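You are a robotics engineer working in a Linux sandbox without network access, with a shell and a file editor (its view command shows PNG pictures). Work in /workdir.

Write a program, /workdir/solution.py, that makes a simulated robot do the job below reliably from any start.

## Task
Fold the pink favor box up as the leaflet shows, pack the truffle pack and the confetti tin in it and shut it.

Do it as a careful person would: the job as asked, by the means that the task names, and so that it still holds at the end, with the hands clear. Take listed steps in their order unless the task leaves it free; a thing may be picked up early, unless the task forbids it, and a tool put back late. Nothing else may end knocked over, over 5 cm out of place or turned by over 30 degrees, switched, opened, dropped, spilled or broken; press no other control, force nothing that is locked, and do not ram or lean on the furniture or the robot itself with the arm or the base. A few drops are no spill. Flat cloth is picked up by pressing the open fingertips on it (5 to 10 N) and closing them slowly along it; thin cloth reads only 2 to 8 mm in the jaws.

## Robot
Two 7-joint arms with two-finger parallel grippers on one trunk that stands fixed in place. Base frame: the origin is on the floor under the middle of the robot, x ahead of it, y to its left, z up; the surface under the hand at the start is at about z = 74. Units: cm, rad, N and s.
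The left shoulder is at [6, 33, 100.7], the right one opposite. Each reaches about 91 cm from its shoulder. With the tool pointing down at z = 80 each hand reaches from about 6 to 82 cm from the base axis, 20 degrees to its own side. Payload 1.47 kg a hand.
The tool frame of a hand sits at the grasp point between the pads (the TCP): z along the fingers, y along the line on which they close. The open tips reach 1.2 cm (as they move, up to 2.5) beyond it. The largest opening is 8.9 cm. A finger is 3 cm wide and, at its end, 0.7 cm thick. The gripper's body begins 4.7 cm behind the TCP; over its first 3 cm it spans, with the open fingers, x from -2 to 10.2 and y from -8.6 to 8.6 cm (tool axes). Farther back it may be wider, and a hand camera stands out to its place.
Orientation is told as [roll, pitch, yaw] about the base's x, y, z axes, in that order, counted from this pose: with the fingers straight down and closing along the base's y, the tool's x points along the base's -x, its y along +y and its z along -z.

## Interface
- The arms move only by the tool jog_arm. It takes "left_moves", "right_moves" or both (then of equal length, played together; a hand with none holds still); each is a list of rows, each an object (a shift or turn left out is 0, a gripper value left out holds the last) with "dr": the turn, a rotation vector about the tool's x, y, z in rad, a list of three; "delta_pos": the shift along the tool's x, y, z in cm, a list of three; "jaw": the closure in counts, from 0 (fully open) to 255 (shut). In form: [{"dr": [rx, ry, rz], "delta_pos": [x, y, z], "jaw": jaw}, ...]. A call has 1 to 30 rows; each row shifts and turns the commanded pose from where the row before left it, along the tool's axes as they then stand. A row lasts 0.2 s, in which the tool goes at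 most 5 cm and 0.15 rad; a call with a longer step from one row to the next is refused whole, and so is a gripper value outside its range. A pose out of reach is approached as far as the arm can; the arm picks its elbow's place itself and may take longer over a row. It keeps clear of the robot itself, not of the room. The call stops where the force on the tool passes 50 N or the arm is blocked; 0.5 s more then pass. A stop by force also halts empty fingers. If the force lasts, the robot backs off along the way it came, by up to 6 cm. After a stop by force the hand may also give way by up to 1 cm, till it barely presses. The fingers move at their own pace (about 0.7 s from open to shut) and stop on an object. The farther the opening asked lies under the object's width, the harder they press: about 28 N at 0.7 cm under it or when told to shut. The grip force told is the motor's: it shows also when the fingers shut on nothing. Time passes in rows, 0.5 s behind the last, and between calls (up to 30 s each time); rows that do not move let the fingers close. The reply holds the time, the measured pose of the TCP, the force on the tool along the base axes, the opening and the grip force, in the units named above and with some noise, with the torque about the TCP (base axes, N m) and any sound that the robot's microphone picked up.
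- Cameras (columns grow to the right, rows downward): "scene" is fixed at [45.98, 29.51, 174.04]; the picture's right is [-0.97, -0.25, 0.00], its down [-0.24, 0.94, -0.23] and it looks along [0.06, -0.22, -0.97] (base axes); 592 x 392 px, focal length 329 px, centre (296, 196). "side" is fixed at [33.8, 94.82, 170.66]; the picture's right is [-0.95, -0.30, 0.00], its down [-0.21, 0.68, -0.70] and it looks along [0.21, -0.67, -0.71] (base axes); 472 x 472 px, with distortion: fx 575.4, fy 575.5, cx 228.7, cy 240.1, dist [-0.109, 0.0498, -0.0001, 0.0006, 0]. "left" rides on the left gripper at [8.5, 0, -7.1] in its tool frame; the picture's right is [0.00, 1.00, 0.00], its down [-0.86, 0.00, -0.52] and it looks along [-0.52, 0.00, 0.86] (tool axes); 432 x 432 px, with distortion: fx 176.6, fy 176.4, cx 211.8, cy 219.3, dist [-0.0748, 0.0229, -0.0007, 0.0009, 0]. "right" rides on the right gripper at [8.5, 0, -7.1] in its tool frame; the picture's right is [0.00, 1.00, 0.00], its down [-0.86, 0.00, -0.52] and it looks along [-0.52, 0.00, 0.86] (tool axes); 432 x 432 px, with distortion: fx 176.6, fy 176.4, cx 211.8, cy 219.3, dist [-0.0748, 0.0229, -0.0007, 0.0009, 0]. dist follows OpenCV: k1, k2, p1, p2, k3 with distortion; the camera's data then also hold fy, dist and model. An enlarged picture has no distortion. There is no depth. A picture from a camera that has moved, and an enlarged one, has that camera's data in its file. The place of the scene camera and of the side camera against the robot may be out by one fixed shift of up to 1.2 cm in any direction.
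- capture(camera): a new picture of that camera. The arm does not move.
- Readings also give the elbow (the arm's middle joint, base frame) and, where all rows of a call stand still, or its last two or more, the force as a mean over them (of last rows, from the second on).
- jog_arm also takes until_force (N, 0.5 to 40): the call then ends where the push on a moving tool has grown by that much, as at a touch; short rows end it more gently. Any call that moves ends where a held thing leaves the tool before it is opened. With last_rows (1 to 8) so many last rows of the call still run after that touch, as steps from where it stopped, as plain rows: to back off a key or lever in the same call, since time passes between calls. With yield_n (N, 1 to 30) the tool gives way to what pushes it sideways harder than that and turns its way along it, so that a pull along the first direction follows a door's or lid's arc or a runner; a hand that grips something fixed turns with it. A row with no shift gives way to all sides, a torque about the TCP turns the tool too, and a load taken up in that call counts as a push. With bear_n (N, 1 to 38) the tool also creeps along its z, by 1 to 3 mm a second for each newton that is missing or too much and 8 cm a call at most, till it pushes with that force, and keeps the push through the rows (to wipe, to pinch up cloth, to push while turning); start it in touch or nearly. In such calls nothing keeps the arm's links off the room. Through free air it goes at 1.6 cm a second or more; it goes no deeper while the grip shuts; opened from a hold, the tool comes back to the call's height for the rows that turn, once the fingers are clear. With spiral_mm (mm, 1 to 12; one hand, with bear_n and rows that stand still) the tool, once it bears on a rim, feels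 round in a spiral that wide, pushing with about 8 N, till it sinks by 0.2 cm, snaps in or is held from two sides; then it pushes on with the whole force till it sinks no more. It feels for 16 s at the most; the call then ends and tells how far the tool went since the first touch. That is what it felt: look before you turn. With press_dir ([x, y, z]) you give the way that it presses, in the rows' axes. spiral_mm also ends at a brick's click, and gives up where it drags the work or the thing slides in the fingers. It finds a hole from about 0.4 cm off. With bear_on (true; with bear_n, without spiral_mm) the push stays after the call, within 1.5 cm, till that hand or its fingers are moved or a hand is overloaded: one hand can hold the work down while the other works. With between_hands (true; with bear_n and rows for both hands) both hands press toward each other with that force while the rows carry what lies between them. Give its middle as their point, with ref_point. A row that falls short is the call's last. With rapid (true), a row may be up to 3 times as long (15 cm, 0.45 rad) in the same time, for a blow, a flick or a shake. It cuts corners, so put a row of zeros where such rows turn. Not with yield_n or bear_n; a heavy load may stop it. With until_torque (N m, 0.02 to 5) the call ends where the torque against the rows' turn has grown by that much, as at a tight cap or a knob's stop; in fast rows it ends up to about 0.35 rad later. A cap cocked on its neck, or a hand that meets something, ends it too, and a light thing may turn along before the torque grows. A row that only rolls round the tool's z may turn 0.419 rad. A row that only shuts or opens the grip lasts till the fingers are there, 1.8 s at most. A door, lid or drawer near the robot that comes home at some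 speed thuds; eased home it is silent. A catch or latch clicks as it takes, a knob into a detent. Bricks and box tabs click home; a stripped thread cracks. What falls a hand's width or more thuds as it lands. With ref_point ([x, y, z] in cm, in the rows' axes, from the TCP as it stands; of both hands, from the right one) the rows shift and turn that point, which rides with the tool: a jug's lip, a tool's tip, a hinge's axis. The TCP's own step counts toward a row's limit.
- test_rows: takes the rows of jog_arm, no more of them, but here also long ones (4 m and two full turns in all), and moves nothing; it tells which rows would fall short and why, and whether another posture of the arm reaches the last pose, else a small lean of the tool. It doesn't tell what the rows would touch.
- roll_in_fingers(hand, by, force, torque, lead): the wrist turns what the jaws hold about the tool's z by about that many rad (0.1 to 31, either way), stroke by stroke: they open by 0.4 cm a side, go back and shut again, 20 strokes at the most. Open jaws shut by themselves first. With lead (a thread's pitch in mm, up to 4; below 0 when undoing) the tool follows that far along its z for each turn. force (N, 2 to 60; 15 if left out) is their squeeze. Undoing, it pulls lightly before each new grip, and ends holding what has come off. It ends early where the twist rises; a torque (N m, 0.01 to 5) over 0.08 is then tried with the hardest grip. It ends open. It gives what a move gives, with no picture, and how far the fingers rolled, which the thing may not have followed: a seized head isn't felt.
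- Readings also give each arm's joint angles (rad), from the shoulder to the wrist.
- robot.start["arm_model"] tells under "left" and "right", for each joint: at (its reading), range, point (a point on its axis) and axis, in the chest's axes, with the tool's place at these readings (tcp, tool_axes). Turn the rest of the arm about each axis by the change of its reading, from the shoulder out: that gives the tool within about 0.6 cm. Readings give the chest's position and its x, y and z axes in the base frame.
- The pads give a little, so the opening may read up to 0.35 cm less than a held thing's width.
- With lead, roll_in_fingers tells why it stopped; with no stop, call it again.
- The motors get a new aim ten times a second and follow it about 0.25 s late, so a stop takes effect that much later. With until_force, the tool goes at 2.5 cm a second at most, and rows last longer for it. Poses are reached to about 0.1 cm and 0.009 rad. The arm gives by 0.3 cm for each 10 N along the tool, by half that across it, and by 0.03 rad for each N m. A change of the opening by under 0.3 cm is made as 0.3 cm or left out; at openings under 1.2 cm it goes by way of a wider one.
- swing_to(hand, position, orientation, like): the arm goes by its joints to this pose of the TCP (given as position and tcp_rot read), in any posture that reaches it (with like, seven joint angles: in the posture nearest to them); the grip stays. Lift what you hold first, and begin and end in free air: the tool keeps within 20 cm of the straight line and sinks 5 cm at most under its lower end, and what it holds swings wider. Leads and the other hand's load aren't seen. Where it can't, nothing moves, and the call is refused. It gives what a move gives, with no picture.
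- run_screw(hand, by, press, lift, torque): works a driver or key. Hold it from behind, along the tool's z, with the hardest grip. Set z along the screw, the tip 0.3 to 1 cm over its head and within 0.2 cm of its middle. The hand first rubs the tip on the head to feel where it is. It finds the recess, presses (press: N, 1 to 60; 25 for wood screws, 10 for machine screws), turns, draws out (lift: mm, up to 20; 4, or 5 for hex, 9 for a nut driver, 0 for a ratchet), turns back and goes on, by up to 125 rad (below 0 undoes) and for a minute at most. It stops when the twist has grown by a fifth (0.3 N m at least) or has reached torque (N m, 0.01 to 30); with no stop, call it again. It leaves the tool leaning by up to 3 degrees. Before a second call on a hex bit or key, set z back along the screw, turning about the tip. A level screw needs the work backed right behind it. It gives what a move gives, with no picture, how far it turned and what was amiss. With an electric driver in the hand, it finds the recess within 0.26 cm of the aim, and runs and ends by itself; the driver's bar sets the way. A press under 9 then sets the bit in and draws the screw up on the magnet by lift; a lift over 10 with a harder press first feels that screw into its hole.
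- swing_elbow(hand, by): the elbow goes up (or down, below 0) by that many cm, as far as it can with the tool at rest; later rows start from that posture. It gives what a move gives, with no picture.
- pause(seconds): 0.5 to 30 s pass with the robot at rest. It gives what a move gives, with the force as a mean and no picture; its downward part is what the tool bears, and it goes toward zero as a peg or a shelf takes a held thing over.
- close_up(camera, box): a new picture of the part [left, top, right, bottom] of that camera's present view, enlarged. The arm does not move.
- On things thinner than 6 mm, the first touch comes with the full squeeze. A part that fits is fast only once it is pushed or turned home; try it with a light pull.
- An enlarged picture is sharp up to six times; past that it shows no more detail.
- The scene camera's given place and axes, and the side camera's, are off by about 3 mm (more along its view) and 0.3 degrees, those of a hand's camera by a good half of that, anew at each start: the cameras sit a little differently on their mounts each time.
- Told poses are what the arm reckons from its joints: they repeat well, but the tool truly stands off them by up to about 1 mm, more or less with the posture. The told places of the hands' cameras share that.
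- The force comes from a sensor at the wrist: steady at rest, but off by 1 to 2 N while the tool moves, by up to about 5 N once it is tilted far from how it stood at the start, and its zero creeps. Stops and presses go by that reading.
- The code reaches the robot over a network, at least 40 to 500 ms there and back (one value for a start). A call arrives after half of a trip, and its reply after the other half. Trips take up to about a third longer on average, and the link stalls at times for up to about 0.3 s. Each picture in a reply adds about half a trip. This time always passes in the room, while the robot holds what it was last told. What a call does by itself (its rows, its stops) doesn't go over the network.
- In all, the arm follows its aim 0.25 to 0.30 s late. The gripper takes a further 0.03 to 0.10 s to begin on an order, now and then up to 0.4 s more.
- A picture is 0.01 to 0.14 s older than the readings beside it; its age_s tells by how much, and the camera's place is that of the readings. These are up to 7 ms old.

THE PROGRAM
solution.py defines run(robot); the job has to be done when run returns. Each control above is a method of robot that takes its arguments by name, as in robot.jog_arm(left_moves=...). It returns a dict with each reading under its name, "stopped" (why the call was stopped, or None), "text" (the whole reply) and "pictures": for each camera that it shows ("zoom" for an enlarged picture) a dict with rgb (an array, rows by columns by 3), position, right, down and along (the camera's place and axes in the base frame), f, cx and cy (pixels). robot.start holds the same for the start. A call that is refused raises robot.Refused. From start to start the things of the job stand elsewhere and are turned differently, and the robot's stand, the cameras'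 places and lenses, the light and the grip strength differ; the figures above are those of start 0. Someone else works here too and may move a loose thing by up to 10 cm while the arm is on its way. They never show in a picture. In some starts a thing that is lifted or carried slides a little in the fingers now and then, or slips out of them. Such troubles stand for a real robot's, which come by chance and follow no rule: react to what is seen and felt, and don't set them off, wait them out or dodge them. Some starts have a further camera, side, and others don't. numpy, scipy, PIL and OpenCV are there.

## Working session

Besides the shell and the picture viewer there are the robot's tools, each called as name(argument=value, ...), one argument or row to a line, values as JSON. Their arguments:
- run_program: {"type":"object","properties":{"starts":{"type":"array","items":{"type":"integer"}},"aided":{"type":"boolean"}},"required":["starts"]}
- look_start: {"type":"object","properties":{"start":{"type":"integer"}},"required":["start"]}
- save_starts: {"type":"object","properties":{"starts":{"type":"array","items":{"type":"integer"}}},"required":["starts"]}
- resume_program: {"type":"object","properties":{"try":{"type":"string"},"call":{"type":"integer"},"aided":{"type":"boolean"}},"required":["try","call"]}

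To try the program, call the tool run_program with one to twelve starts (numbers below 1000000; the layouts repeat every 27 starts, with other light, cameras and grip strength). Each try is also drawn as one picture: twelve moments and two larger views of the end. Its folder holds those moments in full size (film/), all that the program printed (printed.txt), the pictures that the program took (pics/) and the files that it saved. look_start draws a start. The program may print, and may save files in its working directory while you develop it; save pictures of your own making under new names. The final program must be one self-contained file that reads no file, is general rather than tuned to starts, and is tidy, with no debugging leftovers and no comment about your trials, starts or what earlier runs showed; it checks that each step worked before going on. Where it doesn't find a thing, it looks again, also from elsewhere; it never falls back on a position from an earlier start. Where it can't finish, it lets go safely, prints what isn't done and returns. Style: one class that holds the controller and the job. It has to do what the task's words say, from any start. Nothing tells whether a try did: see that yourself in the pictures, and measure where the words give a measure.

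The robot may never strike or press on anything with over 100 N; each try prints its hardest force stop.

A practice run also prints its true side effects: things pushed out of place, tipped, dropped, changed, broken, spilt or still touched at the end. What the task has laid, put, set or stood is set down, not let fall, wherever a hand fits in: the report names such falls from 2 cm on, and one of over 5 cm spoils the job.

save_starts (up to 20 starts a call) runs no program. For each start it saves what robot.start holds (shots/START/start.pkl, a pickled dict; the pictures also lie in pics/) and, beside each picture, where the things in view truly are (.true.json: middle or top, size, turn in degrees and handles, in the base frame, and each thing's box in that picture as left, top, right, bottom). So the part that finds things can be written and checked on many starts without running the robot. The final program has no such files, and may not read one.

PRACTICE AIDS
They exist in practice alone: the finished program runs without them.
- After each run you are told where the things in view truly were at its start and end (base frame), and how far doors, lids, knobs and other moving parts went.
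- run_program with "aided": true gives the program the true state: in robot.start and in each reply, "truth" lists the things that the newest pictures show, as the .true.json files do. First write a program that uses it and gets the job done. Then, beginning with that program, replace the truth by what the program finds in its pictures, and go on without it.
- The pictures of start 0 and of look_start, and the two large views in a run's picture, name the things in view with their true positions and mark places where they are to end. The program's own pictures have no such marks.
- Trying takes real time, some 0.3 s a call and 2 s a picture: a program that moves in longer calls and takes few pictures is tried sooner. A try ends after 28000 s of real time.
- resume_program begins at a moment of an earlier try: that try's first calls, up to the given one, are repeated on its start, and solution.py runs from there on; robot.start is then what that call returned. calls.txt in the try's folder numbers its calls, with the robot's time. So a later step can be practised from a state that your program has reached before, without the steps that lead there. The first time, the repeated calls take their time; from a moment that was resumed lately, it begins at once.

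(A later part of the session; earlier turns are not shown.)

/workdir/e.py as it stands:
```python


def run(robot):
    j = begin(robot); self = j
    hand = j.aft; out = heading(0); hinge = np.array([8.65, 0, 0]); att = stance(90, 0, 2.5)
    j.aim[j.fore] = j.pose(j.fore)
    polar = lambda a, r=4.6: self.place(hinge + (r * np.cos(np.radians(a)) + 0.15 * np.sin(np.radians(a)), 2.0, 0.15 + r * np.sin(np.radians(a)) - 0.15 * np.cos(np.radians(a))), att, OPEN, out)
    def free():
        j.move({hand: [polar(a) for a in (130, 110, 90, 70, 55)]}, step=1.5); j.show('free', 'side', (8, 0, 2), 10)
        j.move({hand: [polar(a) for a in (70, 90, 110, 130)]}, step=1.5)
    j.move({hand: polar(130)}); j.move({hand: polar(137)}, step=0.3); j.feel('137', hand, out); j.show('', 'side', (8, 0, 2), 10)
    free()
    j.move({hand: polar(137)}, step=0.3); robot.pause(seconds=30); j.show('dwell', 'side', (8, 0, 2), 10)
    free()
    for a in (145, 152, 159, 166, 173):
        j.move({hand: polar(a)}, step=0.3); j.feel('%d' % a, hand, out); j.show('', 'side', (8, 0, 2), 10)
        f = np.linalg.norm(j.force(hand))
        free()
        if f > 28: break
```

```bash
cd /workdir && ls && cat mk.sh p.sh && cat core.py
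```

```text
core.py
dev.py
e.py
geo.py
kit.py
mk.sh
ops.py
p.sh
pics
runs
sheet.py
shots
solution.py
start0
tmp
tools_view.py
#!/bin/bash
cd /workdir; [ $# -eq 0 ] && set -- core.py ops.py dev.py e.py
cat "$@" > solution.py && python3 -c "import runpy; runpy.run_path('solution.py'); print('built')"
#!/bin/bash
d=$(ls -d /workdir/runs/* | tail -1); cat $d/printed.txt
import re

import cv2
import numpy as np
from scipy.spatial.transform import Rotation as Rot

np.set_printoptions(suppress=True, precision=2, linewidth=160)
TOOL_DOWN = np.diag([-1.0, 1.0, -1.0])
UP = np.array([0.0, 0.0, 1.0])
OPEN = 8.9


def turn(axis, degrees):
    return Rot.from_euler(axis, degrees, degrees=True).as_matrix()


def unit(v):
    v = np.asarray(v, float)
    return v / np.linalg.norm(v)


def heading(azimuth):
    return turn('z', azimuth)[:, 0]


def stance(camera, toward=0.0, lean=0.0):
    """Fingers down, the camera at one azimuth, the body leant toward another."""
    upright = turn('z', camera) @ np.diag([1.0, -1.0, -1.0])
    return turn('z', toward) @ turn('y', lean) @ turn('z', -toward) @ upright


def tip_reach(width):
    """How far the fingertips stand beyond the TCP at this opening."""
    return np.sqrt(5.5 ** 2 - (width / 2 - 1) ** 2) - 3.02


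def project(picture, points):
    d = np.asarray(points, float) - picture['position']
    depth = d @ picture['along']
    x, y = d @ picture['right'] / depth, d @ picture['down'] / depth
    if picture.get('dist') is not None:
        k1, k2, p1, p2, k3 = picture['dist']
        r = x * x + y * y
        s = 1 + k1 * r + k2 * r * r + k3 * r ** 3
        x, y = x * s + 2 * p1 * x * y + p2 * (r + 2 * x * x), y * s + p1 * (r + 2 * y * y) + 2 * p2 * x * y
    return np.stack([picture['cx'] + picture['f'] * x, picture['cy'] + picture.get('fy', picture['f']) * y], -1)


class Trouble(Exception):
    pass


class Base:
    def __init__(self, robot):
        self.robot = robot
        self.reading = robot.start
        self.truth, self.views, self.shown = {}, {}, {}
        self.note(robot.start)
        self.aim = {hand: self.pose(hand) for hand in ('left', 'right')}
        self.width = {hand: self.reading[hand + '_gripper_width'] for hand in ('left', 'right')}
        self.table = 74.0

    def note(self, reply):
        if 'left_position' in reply:
            self.reading = reply
        for name, picture in reply.get('pictures', {}).items():
            if name in ('scene', 'side'):
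                self.views[name] = picture
        for thing in reply.get('truth') or []:
            self.truth[thing['name']] = thing
        return reply

    def pose(self, hand):
        rotation = Rot.from_euler('xyz', self.reading[hand + '_tcp_rot']).as_matrix() @ TOOL_DOWN
        return np.array(self.reading[hand + '_position'], float), rotation

    def set_frame(self, origin, yaw):
        """Box axes: X away from the robot, Y toward the lid; mirrored where the lid lies to the right."""
        self.origin = np.array([origin[0], origin[1], self.table])
        self.yaw = yaw
        self.mirror = 1.0 if np.cos(np.radians(yaw)) > 0 else -1.0
        self.axes = turn('z', yaw) @ np.diag([self.mirror, 1.0, 1.0])
        self.fore, self.aft = ('right', 'left') if self.mirror > 0 else ('left', 'right')

    def world(self, point):
        return self.origin + np.asarray(point, float) @ self.axes.T

    def place(self, point, attitude, width=0.0, finger=None):
        """Waypoint with the fingertips' middle, or the pad tip of the finger on the side `finger`, at a box point."""
        offset = np.array([0.0, 0.0, tip_reach(width)])
        if finger is not None:
            offset[1] = np.sign(attitude[:, 1] @ finger) * width / 2
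        rotation = self.axes @ attitude @ np.diag([1.0, self.mirror, 1.0])
        return self.world(np.asarray(point, float) - attitude @ offset), rotation, width

    def tip(self, hand, finger=None, aimed=False):
        """Box point of the fingertips' middle or of one pad tip."""
        position, rotation = self.aim[hand] if aimed else self.pose(hand)
        width = self.width[hand] if aimed else self.reading[hand + '_gripper_width']
        point = position + rotation[:, 2] * tip_reach(width)
        if finger is not None:
            point = point + rotation[:, 1] * np.sign(rotation[:, 1] @ self.axes @ finger) * width / 2
        return (point - self.origin) @ self.axes

    def force(self, hand):
        return np.array(self.reading[hand + '_contact_force']) @ self.axes

    def move(self, paths, step=4.0, twist=0.14, carrying=False, **options):
        """Run each hand through its waypoints, together; tells whether a touch ended the move."""
        paths = {hand: path if isinstance(path, list) else [path] for hand, path in paths.items()}
        poses = {hand: [(*self.aim[hand], self.width[hand])] for hand in paths}
        for i in range(max(map(len, paths.values()))):
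            legs = {}
            for hand, path in paths.items():
                (p0, r0, w0), (p1, r1, w1) = poses[hand][-1], path[min(i, len(path) - 1)]
                legs[hand] = p1 - p0, Rot.from_matrix(r0.T @ r1).as_rotvec(), w1 - w0
            count = int(np.ceil(max(max(np.linalg.norm(dp) / step, np.linalg.norm(dr) / twist, abs(dw) / step / 2, 0.5)
                                    for dp, dr, dw in legs.values()) - 1e-6))
            for hand, (dp, dr, dw) in legs.items():
                p, r, w = poses[hand][-1]
                poses[hand] += [(p + t * dp, r @ Rot.from_rotvec(t * dr).as_matrix(), w + t * dw)
                                for t in np.arange(1, count + 1) / count]
        done, total = 0, len(next(iter(poses.values()))) - 1
        while done < total:
            last = min(done + 30, total)
            rows = {hand + '_moves': self.rows(hand, poses[hand][done + 1:last + 1]) for hand in poses}
            reply = self.note(self.robot.jog_arm(**rows, **options))
            stop = reply['stopped'] or ''
            done = done + int(re.search(r'row (\d+)', stop).group(1)) if stop else last
            former = dict(self.aim)
            for hand in poses:
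                *self.aim[hand], self.width[hand] = poses[hand][done]
            if stop:
                self.resync(poses, done, 'on the row' in stop)
            if 'out of reach' in reply['text']:
                print(reply['text'][:400])
                raise Trouble('a place is out of reach')
            if 'as much as was asked' in stop:
                return True
            if 'left the tool' in stop and not carrying:
                print('      (resume)', stop)
                self.move({hand: poses[hand][done] if hand in poses else (*former[hand], self.width[hand])
                           for hand in self.aim}, step, twist)
            elif stop:
                raise Trouble('the arm was ' + stop)
        return False

    def rows(self, hand, poses):
        rows, (p0, r0), w0 = [], self.aim[hand], self.width[hand]
        for p, r, w in poses:
            rows.append({'delta_pos': (r0.T @ (p - p0)).tolist(), 'dr': Rot.from_matrix(r0.T @ r).as_rotvec().tolist()})
            if abs(w - w0) > 1e-6:
                rows[-1]['jaw'] = int(np.clip(round(255 * (1 - w / OPEN)), 0, 255))
            p0, r0, w0 = p, r, w
        return rows

    def resync(self, poses, row, on_line):
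        """After a stop the robot aims where it stands, or at the nearest point of the row that it was in."""
        for hand in self.aim:
            line = poses[hand][row][0] - poses[hand][row - 1][0] if hand in poses else np.zeros(3)
            if on_line and np.linalg.norm(line) > 1e-6:
                position, rotation = self.aim[hand]
                self.aim[hand] = position + unit(line) * (unit(line) @ (self.pose(hand)[0] - position)), rotation
            else:
                self.aim[hand] = self.pose(hand)

    def shifted(self, hand, by):
        position, rotation = self.aim[hand]
        return position + self.axes @ np.asarray(by, float), rotation, self.width[hand]

    def steer(self, wishes, directions=np.eye(3), tolerance=1.2, tries=8, give=0.04):
        """Nudge the hands till the forces on them along these box directions are as wished."""
        for _ in range(tries):
            errors = {hand: np.asarray(wish) - directions @ self.force(hand) for hand, wish in wishes.items()}
            if max(np.abs(e).max() for e in errors.values()) < tolerance:
                return True
            self.move({hand: self.shifted(hand, -give * e @ directions) for hand, e in errors.items()}, step=0.4)
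        return False

    # ---- development helpers
    def arm_fk(self, hand, q):
        m = self.model[hand]
        R = np.eye(3); t = np.zeros(3); P = []; A = []
        Q = Rot.from_rotvec(m['axis'] * (q - m['at'])[:, None]).as_matrix()
        for i in range(7):
            P.append(R @ m['point'][i] + t); A.append(R @ m['axis'][i])
            t = t + R @ (m['point'][i] - Q[i] @ m['point'][i]); R = R @ Q[i]
        return R @ m['tcp'] + t, R @ m['R'], np.array(P), np.array(A)

    def load_model(self, start):
        chest = np.array(start['chest position']); self.model = {}
        for hand, m in start['arm_model'].items():
            if hand in ('left', 'right'):
                ax = np.array(m['axis'])
                self.model[hand] = dict(at=np.array(m['at']), range=np.array(m['range']), point=np.array(m['point']) + chest,
                                        axis=ax / np.linalg.norm(ax, axis=1)[:, None], tcp=np.array(m['tcp']) + chest,
                                        R=Rot.from_matrix(np.array(m['tool_axes']).T).as_matrix())

    def posture(self, hand, p, R, rest=np.array([0.3, 0.3, 0, 1.8, 0, 1.1, 0]), q=None):
        q = np.array(rest if q is None else q, float); lo, hi = self.model[hand]['range'].T
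        for i in range(80):
            t, Q, P, A = self.arm_fk(hand, q)
            e = np.r_[(p - t) / 30, Rot.from_matrix(R @ Q.T).as_rotvec()]
            J = np.vstack([np.cross(A, t - P).T / 30, A.T])
            Ji = J.T @ np.linalg.inv(J @ J.T + 1e-4 * np.eye(6))
            d = Ji @ e
            if i < 70:
                d += (np.eye(7) - Ji @ J) @ ((rest - q) * np.array([.1, .1, .3, .1, .1, .1, 0]))
            if np.abs(d).max() < 1e-4 and np.linalg.norm(e) < 1e-3:
                break
            q = np.clip(q + d * min(1, 0.3 / np.abs(d).max()), lo, hi)
        return q, np.linalg.norm(e)

    def swing(self, hand, waypoint):
        position, rotation, width = waypoint
        like, miss = self.posture(hand, position, rotation)
        self.note(self.robot.swing_to(hand=hand, position=position.tolist(), like=like.tolist(),
                                      orientation=Rot.from_matrix(rotation @ TOOL_DOWN.T).as_euler('xyz').tolist()))
        self.aim[hand] = position, rotation
        if abs(width - self.width[hand]) > 0.1:
            self.move({hand: waypoint}, step=5)

    def zoom(self, cam, point=(0, 5, 0), half=24):
        if cam in ('left', 'right'):
            return self.note(self.robot.capture(camera=cam))['pictures'][cam]
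        if cam not in self.views:
            self.note(self.robot.capture(camera=cam))
        p = self.views[cam]; P = self.world(point); uv = project(p, P); H, W = p['rgb'].shape[:2]
        k = half * p['f'] / ((P - p['position']) @ p['along']); kx = k * W / H
        box = [int(max(0, uv[0] - kx)), int(max(0, uv[1] - k)), int(min(W, uv[0] + kx)), int(min(H, uv[1] + k))]
        return self.note(self.robot.close_up(camera=cam, box=box))['pictures']['zoom']

    def true_frame(self):
        b = self.truth['pink favor box']
        self.set_frame(b['centre'], b['yaw'])

    def show(self, label, cam='side', point=(0, 5, 0), half=24):
        if cam:
            self.zoom(cam, point, half)
        b = self.truth['pink favor box']
        short = lambda n: ''.join(w[0] for w in n[15:].split()) + ('d' if n.endswith(' lid') else '')
        angles = ' '.join(f"{short(k)}={v['now']:.0f}" for k, v in sorted(self.truth.items()) if 'now' in v and abs(v['now'] - self.shown.get(k, 0)) > 0.9)
        self.shown.update({k: v['now'] for k, v in self.truth.items() if 'now' in v and abs(v['now'] - self.shown.get(k, 0)) > 0.9})
        print(f"{self.reading['time_s']:.0f}s {label}: {angles} | box {b['centre']} {b['yaw']} {b['tilt']}")

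    def feel(self, label, hand, finger=None):
        print(f"   {label} {hand} tip {self.tip(hand, finger)} F {self.force(hand)} w {self.reading[hand + '_gripper_width']} g {self.reading[hand + '_grip_force']}")
```

```bash
cd /workdir && cat ops.py && echo ------- && cut -c1-200 dev.py && echo ------- && cat e.py && echo ------
```

```text
class Job(Base):
    def drag(self, centre, yaw):
        spots = {self.fore: (np.array([-2.0, -9.0, 0]), stance(-90, -90, 15)), self.aft: (np.array([-2.0, 17.0, 0]), stance(90, 90, 15))}
        for hand, (spot, att) in spots.items():
            self.swing(hand, self.place(spot + 16 * UP, att, 4.0))
        self.move({h: self.place(s + 1.5 * UP, a, 4.0) for h, (s, a) in spots.items()})
        self.move({h: self.place(s + 0.15 * UP, a, 4.0) for h, (s, a) in spots.items()}, step=0.4)
        self.steer({h: (0, 0, 8) for h in spots})
        for h in spots: self.feel('drag', h)
        held = {h: (self.tip(h, aimed=True), a) for h, (s, a) in spots.items()}
        o0, y0 = self.origin[:2].copy(), self.yaw
        paths = {h: [] for h in spots}
        for t in np.linspace(0, 1, 7)[1:]:
            self.set_frame(o0 + t * (np.array(centre) - o0), y0 + t * (yaw - y0))
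            for h, (s, a) in held.items():
                paths[h].append(self.place(s, a, 4.0))
        self.move(paths, step=1.0)
        for h in spots: self.feel('dragged', h)
        self.move({h: self.shifted(h, 0.7 * UP) for h in spots}, step=0.3)
        self.move({h: self.shifted(h, 12 * UP) for h in spots})

    def hold(self, hand, spot, toward, lean=50, force=25):
        att = stance(toward + 180, toward, lean)
        spot = np.array([*spot, 0.0])
        self.swing(hand, self.place(spot + 14 * UP + 5 * heading(toward), att))
        self.move({hand: self.place(spot + 2.5 * UP, att)})
        self.move({hand: self.place(spot, att)}, step=0.25, until_force=3)
        self.steer({hand: (0, 0, force)}, give=0.05)
        self.feel('hold', hand)

    def unhold(self, hand):
        self.steer({hand: (0, 0, 4)}, tolerance=4, give=0.05)
        self.move({hand: self.shifted(hand, 1.0 * UP)}, step=0.3)
        self.move({hand: self.shifted(hand, 13 * UP)})

    def start_edge(self, hand, hinge, azimuth, length, camera, preload=9.0, angle=28, then=()):
        """Rub a flap's edge up from the table with a pad, so that it stays a little raised."""
        out = heading(azimuth); att = stance(camera, azimuth, 2.5)
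        at = lambda r, z: self.place(hinge + r * out + z * UP, att, OPEN, out)
        self.move({hand: [at(length + 0.7, 7), at(length + 0.7, 0.8)]})
        self.move({hand: [at(length + 0.7, -0.15), at(length - 0.15, -0.15)]}, step=0.25)
        self.feel('edge', hand, out)
        ok = self.steer({hand: (preload, 2.5)}, np.array([out, UP]), tolerance=1.0, give=0.035)
        self.feel('preload %s' % ok, hand, out)
        aim = self.tip(hand, out, aimed=True) - hinge
        r, z = aim @ out, aim[2]
        arc = np.radians(np.linspace(0, angle, 7)[1:])
        self.move({hand: [at(r * np.cos(a), z * np.cos(a) + r * np.sin(a)) for a in arc]}, step=0.8)
        self.feel('lifted', hand, out)
        for p in then:
            self.show('', 'scene', (0, -14, 0), 12)
            self.move({hand: at(p[0] * r / length, p[1] * r / length)}, step=0.5)
            self.feel('curl', hand, out)
        if then: self.show('', 'scene', (0, -14, 0), 12)
        top = self.tip(hand, out)[2]
        self.move({hand: [at(length + 0.3, top - 0.5), at(length + 1.0, 1.0)]}, step=1.0)

    def bend(self, hand, hinge, azimuth, length, camera, angle, rest=8.0, lean=2.5, low=0.15):
        out = heading(azimuth); att = stance(camera, azimuth, lean)
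        at = lambda r, z, w=OPEN, a=att: self.place(hinge + r * out + z * UP, a, w, out)
        self.move({hand: at(length + 1.0, low)}, step=1.5)
        self.move({hand: at(length - 0.15, low)}, step=0.3)
        ok = self.steer({hand: (5.0,)}, out[None], tolerance=1.5, give=0.045)
        self.feel('rehook %s' % ok, hand, out)
        r = (self.tip(hand, out, aimed=True) - hinge) @ out
        drop = length * np.sin(np.radians(rest)) - low
        path = []
        for a in np.radians(np.linspace(rest, 60, 8)[1:]):
            path.append(at(r * np.cos(a) / np.cos(np.radians(rest)), (r + 0.3) * np.sin(a) - drop))
        self.move({hand: path}, step=0.8)
        self.feel('60', hand, out)
        radius = length - 1.7
        upright = stance(camera, azimuth, 2.5)
        polar = lambda a: at(radius * np.cos(a) + 0.15 * np.sin(a), 0.15 + radius * np.sin(a) - 0.15 * np.cos(a), OPEN, upright)
        arc = np.radians(np.linspace(85, angle, 6))
        self.move({hand: [polar(a) for a in arc]}, step=0.8)
        self.feel('over', hand, out)
        self.show('over')
        self.move({hand: [polar(a) for a in arc[::-1]] + [at(3.5, radius, OPEN, upright), at(3.5, 9, OPEN, upright)]}, step=1.5)

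    def fold_ear(self, hand, side, end, angle=163, gap=0.7, radius=4.3, depth=2.8):
        """Take an ear loosely between the pads from above and turn it round its crease."""
        camera = -90 * end * side
        hinge = np.array([side * 9.2, end * 6.35, depth])

        def at(a, width=gap, lift=0.0, out=0.0):
            a *= side * end
            return self.place(hinge + radius * heading(90 * end + a) + (side * out, 0, lift), stance(camera + a), width)
        self.swing(hand, at(0, 4.5, 13, 1.0))
        self.move({hand: [at(0, 4.5, 5, 1.0), at(0, 4.5, 0, 1.0)]}, step=2)
        self.move({hand: at(0)}, step=0.6)
        self.feel('ear grip', hand)
        for a0, a1 in ((0, 40), (40, 90), (90, 140), (140, angle)):
            self.move({hand: [at(a) for a in np.linspace(a0, a1, 1 + (a1 - a0) // 7)[1:]]})
            self.feel('ear %d T %s' % (a1, self.reading[hand + '_ft_torque']), hand)
            if a1 > 80: self.show('ear')
        self.move({hand: [at(a) for a in np.linspace(angle, 80, 12)[1:]]})
        self.move({hand: at(80, 2.5)})
        self.move({hand: at(80, 2.5, 9)})

    def raise_front(self, hand):
        out = heading(-90); hinge = np.array([0, -6.67, 0.0]); length = 11.78
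        self.swing(hand, self.place(hinge + (length + 0.7) * out + 14 * UP, stance(0, -90, 2.5), OPEN, out))
        self.start_edge(hand, hinge, -90, length, 0, preload=6, angle=48, then=((8.2, 7.6), (8.4, 6.6), (8.3, 6.0))); self.show('started')
        att = stance(0, -90, 30)
        at = lambda r, z: self.place(hinge + r * out + z * UP, att, 1.5, -out)
        self.move({hand: [at(length + 2, 1.8)]}, step=2)
        for p in ((11.5, 1.8), (9.8, 3.4), (7.5, 5.5), (4.5, 7.5), (1.5, 8.6)):
            self.move({hand: at(*p)}, step=0.8)
            self.feel('push', hand, -out); self.show('', 'side', (0, -8, 3), 12)

    def roll_front(self, hand):
        inward = heading(90)
        top = np.array([0, -6.3, 5.9])
        for a, w, lean in ((15, 3, 30), (45, 4.5, 30), (75, 5.0, 25), (100, 4.4, 15), (125, 3.4, 5), (150, 2.3, 0), (165, 1.6, 0), (174, 1.0, 0), (174, 0.5, 0)):
            r = np.radians(a)
            p = top + 3.2 * np.array([0, np.sin(r), np.cos(r)])
            if w <= 1.3: p[1] = -6.3 + w / 2
            self.move({hand: self.place(p, stance(0, -90, lean), w, inward)}, step=0.6)
            self.feel('roll %d' % a, hand, inward); self.show('', 'side', (0, -5, 3), 12)
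            if 'sound' in self.reading['text'] or 'click' in self.reading['text']: print(self.reading['text'][-300:])
        self.move({hand: self.place(top - 3.5 * UP, stance(0), 3)}, step=0.6)
        self.move({hand: self.place(top + 6 * UP, stance(0), 3)}, step=2)
        self.show('free', 'side', (0, -5, 3), 12)
-------


MODEL = {'arm_model': {'left': {'at': [-0.4597, 0.132, -0.245, 1.6343, 0.034, 1.3811, 2.4333], 'range': [[-3.0543, 3.0543], [-2.0246, 2.0595], [-3.0543, 3.0543], [-0.0524, 3.159], [-3.0543, 3.0543], [

def begin(robot):
    j = Job(robot); j.load_model(robot.start if 'arm_model' in robot.start else MODEL)
    j.note(robot.capture(camera='side')); j.true_frame()
    return j
-------


def run(robot):
    j = begin(robot); self = j
    hand = j.aft; out = heading(0); hinge = np.array([8.65, 0, 0]); att = stance(90, 0, 2.5)
    j.aim[j.fore] = j.pose(j.fore)
    polar = lambda a, r=4.6: self.place(hinge + (r * np.cos(np.radians(a)) + 0.15 * np.sin(np.radians(a)), 2.0, 0.15 + r * np.sin(np.radians(a)) - 0.15 * np.cos(np.radians(a))), att, OPEN, out)
    def free():
        j.move({hand: [polar(a) for a in (130, 110, 90, 70, 55)]}, step=1.5); j.show('free', 'side', (8, 0, 2), 10)
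        j.move({hand: [polar(a) for a in (70, 90, 110, 130)]}, step=1.5)
    j.move({hand: polar(130)}); j.move({hand: polar(137)}, step=0.3); j.feel('137', hand, out); j.show('', 'side', (8, 0, 2), 10)
    free()
    j.move({hand: polar(137)}, step=0.3); robot.pause(seconds=30); j.show('dwell', 'side', (8, 0, 2), 10)
    free()
    for a in (145, 152, 159, 166, 173):
        j.move({hand: polar(a)}, step=0.3); j.feel('%d' % a, hand, out); j.show('', 'side', (8, 0, 2), 10)
        f = np.linalg.norm(j.force(hand))
        free()
        if f > 28: break
------
```

resume_program(
  try="020_start20",
  call=68,
  aided=true,
)

```text
start 20: the program ran to its end; ended at 200 s after 38 calls; force stops 0; side effects: favor is still touched; favor right side is still touched; picture: runs/026_start20/film.png
truly, at the start (base frame, cm): pink favor box middle [56.3, -4.6, 74.1], turned 0.0 degrees; truffle pack middle [54.7, -32.8, 74.9], turned 177.0 degrees; pink favor box inside top [56.3, -4.5, 74.3], turned 0.0 degrees; confetti tin middle [70.2, 27.6, 74.9], turned -93.0 degrees; pink favor box left front ear middle [44.8, -13.9, 74.1], turned to -0.0 degrees (shut 90.0, open 0.0); pink favor box inner wall middle [56.3, -20.5, 74.1], turned to -0.0 degrees (shut 90.0, open 0.0); pink favor box wall top middle [56.3, -17.4, 74.1], turned to -0.0 degrees (shut 90.0, open 0.0); pink favor box front wall middle [56.3, -14.2, 74.1], turned to -0.0 degrees (shut 90.0, open 0.0); pink favor box left side middle [44.8, -4.6, 74.1], turned to -0.0 degrees (shut 90.0, open 0.0); coupe glass middle [54.1, -41.7, 78.4], turned -90.0 degrees; pink favor box left back ear middle [44.8, 4.6, 74.1], turned to 0.0 degrees (shut 90.0, open 0.0); coupe glass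 middle [51.5, -51.5, 78.4], turned -90.0 degrees; pink favor box right front ear middle [67.8, -13.9, 74.1], turned to -0.0 degrees (shut 90.0, open 0.0); coupe glass middle [61.9, -48.1, 78.4], turned -90.0 degrees; coupe glass middle [69.3, -41.2, 78.4], turned -90.0 degrees; pink favor box back wall middle [56.3, 4.9, 74.1], turned to -0.0 degrees (shut 90.0, open 0.0)
truly, at the end (base frame, cm): pink favor box middle [56.0, -4.6, 74.1], turned 2.0 degrees; pink favor box inside top [56.0, -4.4, 74.3], turned 2.0 degrees; confetti tin middle [70.2, 27.6, 74.9], turned -93.0 degrees; pink favor box front wall middle [56.4, -14.1, 74.2], turned to 0.0 degrees (shut 90.0, open 0.0); pink favor box right side middle [62.9, -4.3, 76.4], turned to 128.0 degrees (shut 90.0, open 0.0); pink favor box wall top middle [56.5, -17.3, 74.2], turned to -0.0 degrees (shut 90.0, open 0.0); pink favor box right front ear middle [64.2, -13.3, 77.2], turned to -25.6 degrees (shut 90.0, open 0.0); pink favor box back wall middle [55.7, 4.9, 74.2], turned to 0.0 degrees (shut 90.0, open 0.0); pink favor box inner wall middle [56.6, -20.4, 74.2], turned to -0.0 degrees (shut 90.0, open 0.0); pink favor box right back ear middle [63.6, 4.7, 77.2], turned to -25.6 degrees (shut 90.0, open 0.0); pink favor box left front ear middle [44.9, -14.3, 74.2], turned to 0.0 degrees (shut 90.0, open 0.0); pink favor box left side middle [44.5, -5.0, 74.2], turned to 0.0 degrees (shut 90.0, open 0.0); pink favor box left back ear middle [44.2, 4.3, 74.2], turned to 0.0 degrees (shut 90.0, open 0.0); pink favor box lid middle [55.3, 13.9, 74.1], turned to -0.0 degrees (shut 90.0, open 0.0); pink favor box right lid wing middle [65.6, 14.6, 74.2], turned to 0.0 degrees (shut 90.0, open 0.0); pink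 favor box left lid wing middle [45.0, 13.9, 74.2], turned to 0.0 degrees (shut 90.0, open 0.0)
truly, parts that move: pink favor box left front ear turns from 90 (shut) to 0 (open) degrees: -0 at the start, -0 to -0 on the way, 0 at the end; pink favor box inner wall turns from 90 (shut) to 0 (open) degrees: -0 at the start, -0 to -0 on the way, -0 at the end; pink favor box wall top turns from 90 (shut) to 0 (open) degrees: -0 at the start, -0 to -0 on the way, -0 at the end; pink favor box front wall turns from 90 (shut) to 0 (open) degrees: -0 at the start, -0 to -0 on the way, 0 at the end; pink favor box left side turns from 90 (shut) to 0 (open) degrees: -0 at the start, -0 to -0 on the way, 0 at the end; pink favor box left back ear turns from 90 (shut) to 0 (open) degrees: 0 at the start, 0 to 0 on the way, 0 at the end; pink favor box right front ear turns from 90 (shut) to 0 (open) degrees: -0 at the start, -38.2 to -0 on the way, -25.6 at the end; pink favor box back wall turns from 90 (shut) to 0 (open) degrees: -0 at the start, -0 to -0 on the way, 0 at the end
   137 left tip [5.44 2.01 3.33] F [1.74 1.04 1.4 ] w 8.88 g 0.7
109s : rs=134 | box [56.0, -4.6, 74.1] 2.0 0
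112s free: rs=75 | box [56.0, -4.6, 74.1] 2.0 0
116s dwell: rs=134 | box [56.0, -4.6, 74.1] 2.0 0
151s free: rs=79 | box [56.0, -4.6, 74.1] 2.0 0
   145 left tip [5.26 2.03 3.11] F [ 5.2  -0.18  2.9 ] w 8.88 g 0.3
156s : rbe=-5 rfe=-5 rs=137 | box [56.0, -4.6, 74.1] 2.0 0
159s free: rbe=-1 rfe=-1 rs=80 | box [56.0, -4.6, 74.1] 2.0 0
   152 left tip [5.13 2.01 2.91] F [ 7.   -0.14  4.6 ] w 8.88 g 0.9
164s : rbe=-12 rfe=-12 rs=140 | box [56.0, -4.6, 74.1] 2.0 0
168s free: rbe=-1 rfe=-1 rs=82 | box [56.0, -4.6, 74.1] 2.0 0
   159 left tip [5.05 1.96 2.74] F [5.95 1.29 8.7 ] w 8.92 g 0.9
173s : rbe=-18 rfe=-18 rs=143 | box [56.0, -4.6, 74.1] 2.0 0
177s free: rbe=-6 rfe=-6 rs=84 | box [56.0, -4.6, 74.1] 2.0 0
   166 left tip [5.01 1.99 2.48] F [ 5.45  1.41 12.  ] w 8.92 g 1.1
183s : rbe=-26 rfe=-27 rs=146 | box [56.0, -4.6, 74.1] 2.0 0
186s free: rbe=-10 rfe=-10 rs=86 | box [56.0, -4.6, 74.1] 2.0 0
   173 left tip [5.18 2.   2.12] F [ 7.31  2.95 14.  ] w 8.95 g 2.5
193s : rbe=-38 rfe=-38 rs=150 | box [56.0, -4.6, 74.1] 2.0 0
196s free: rbe=-26 rfe=-26 rs=88 | box [56.0, -4.6, 74.1] 2.0 0
```

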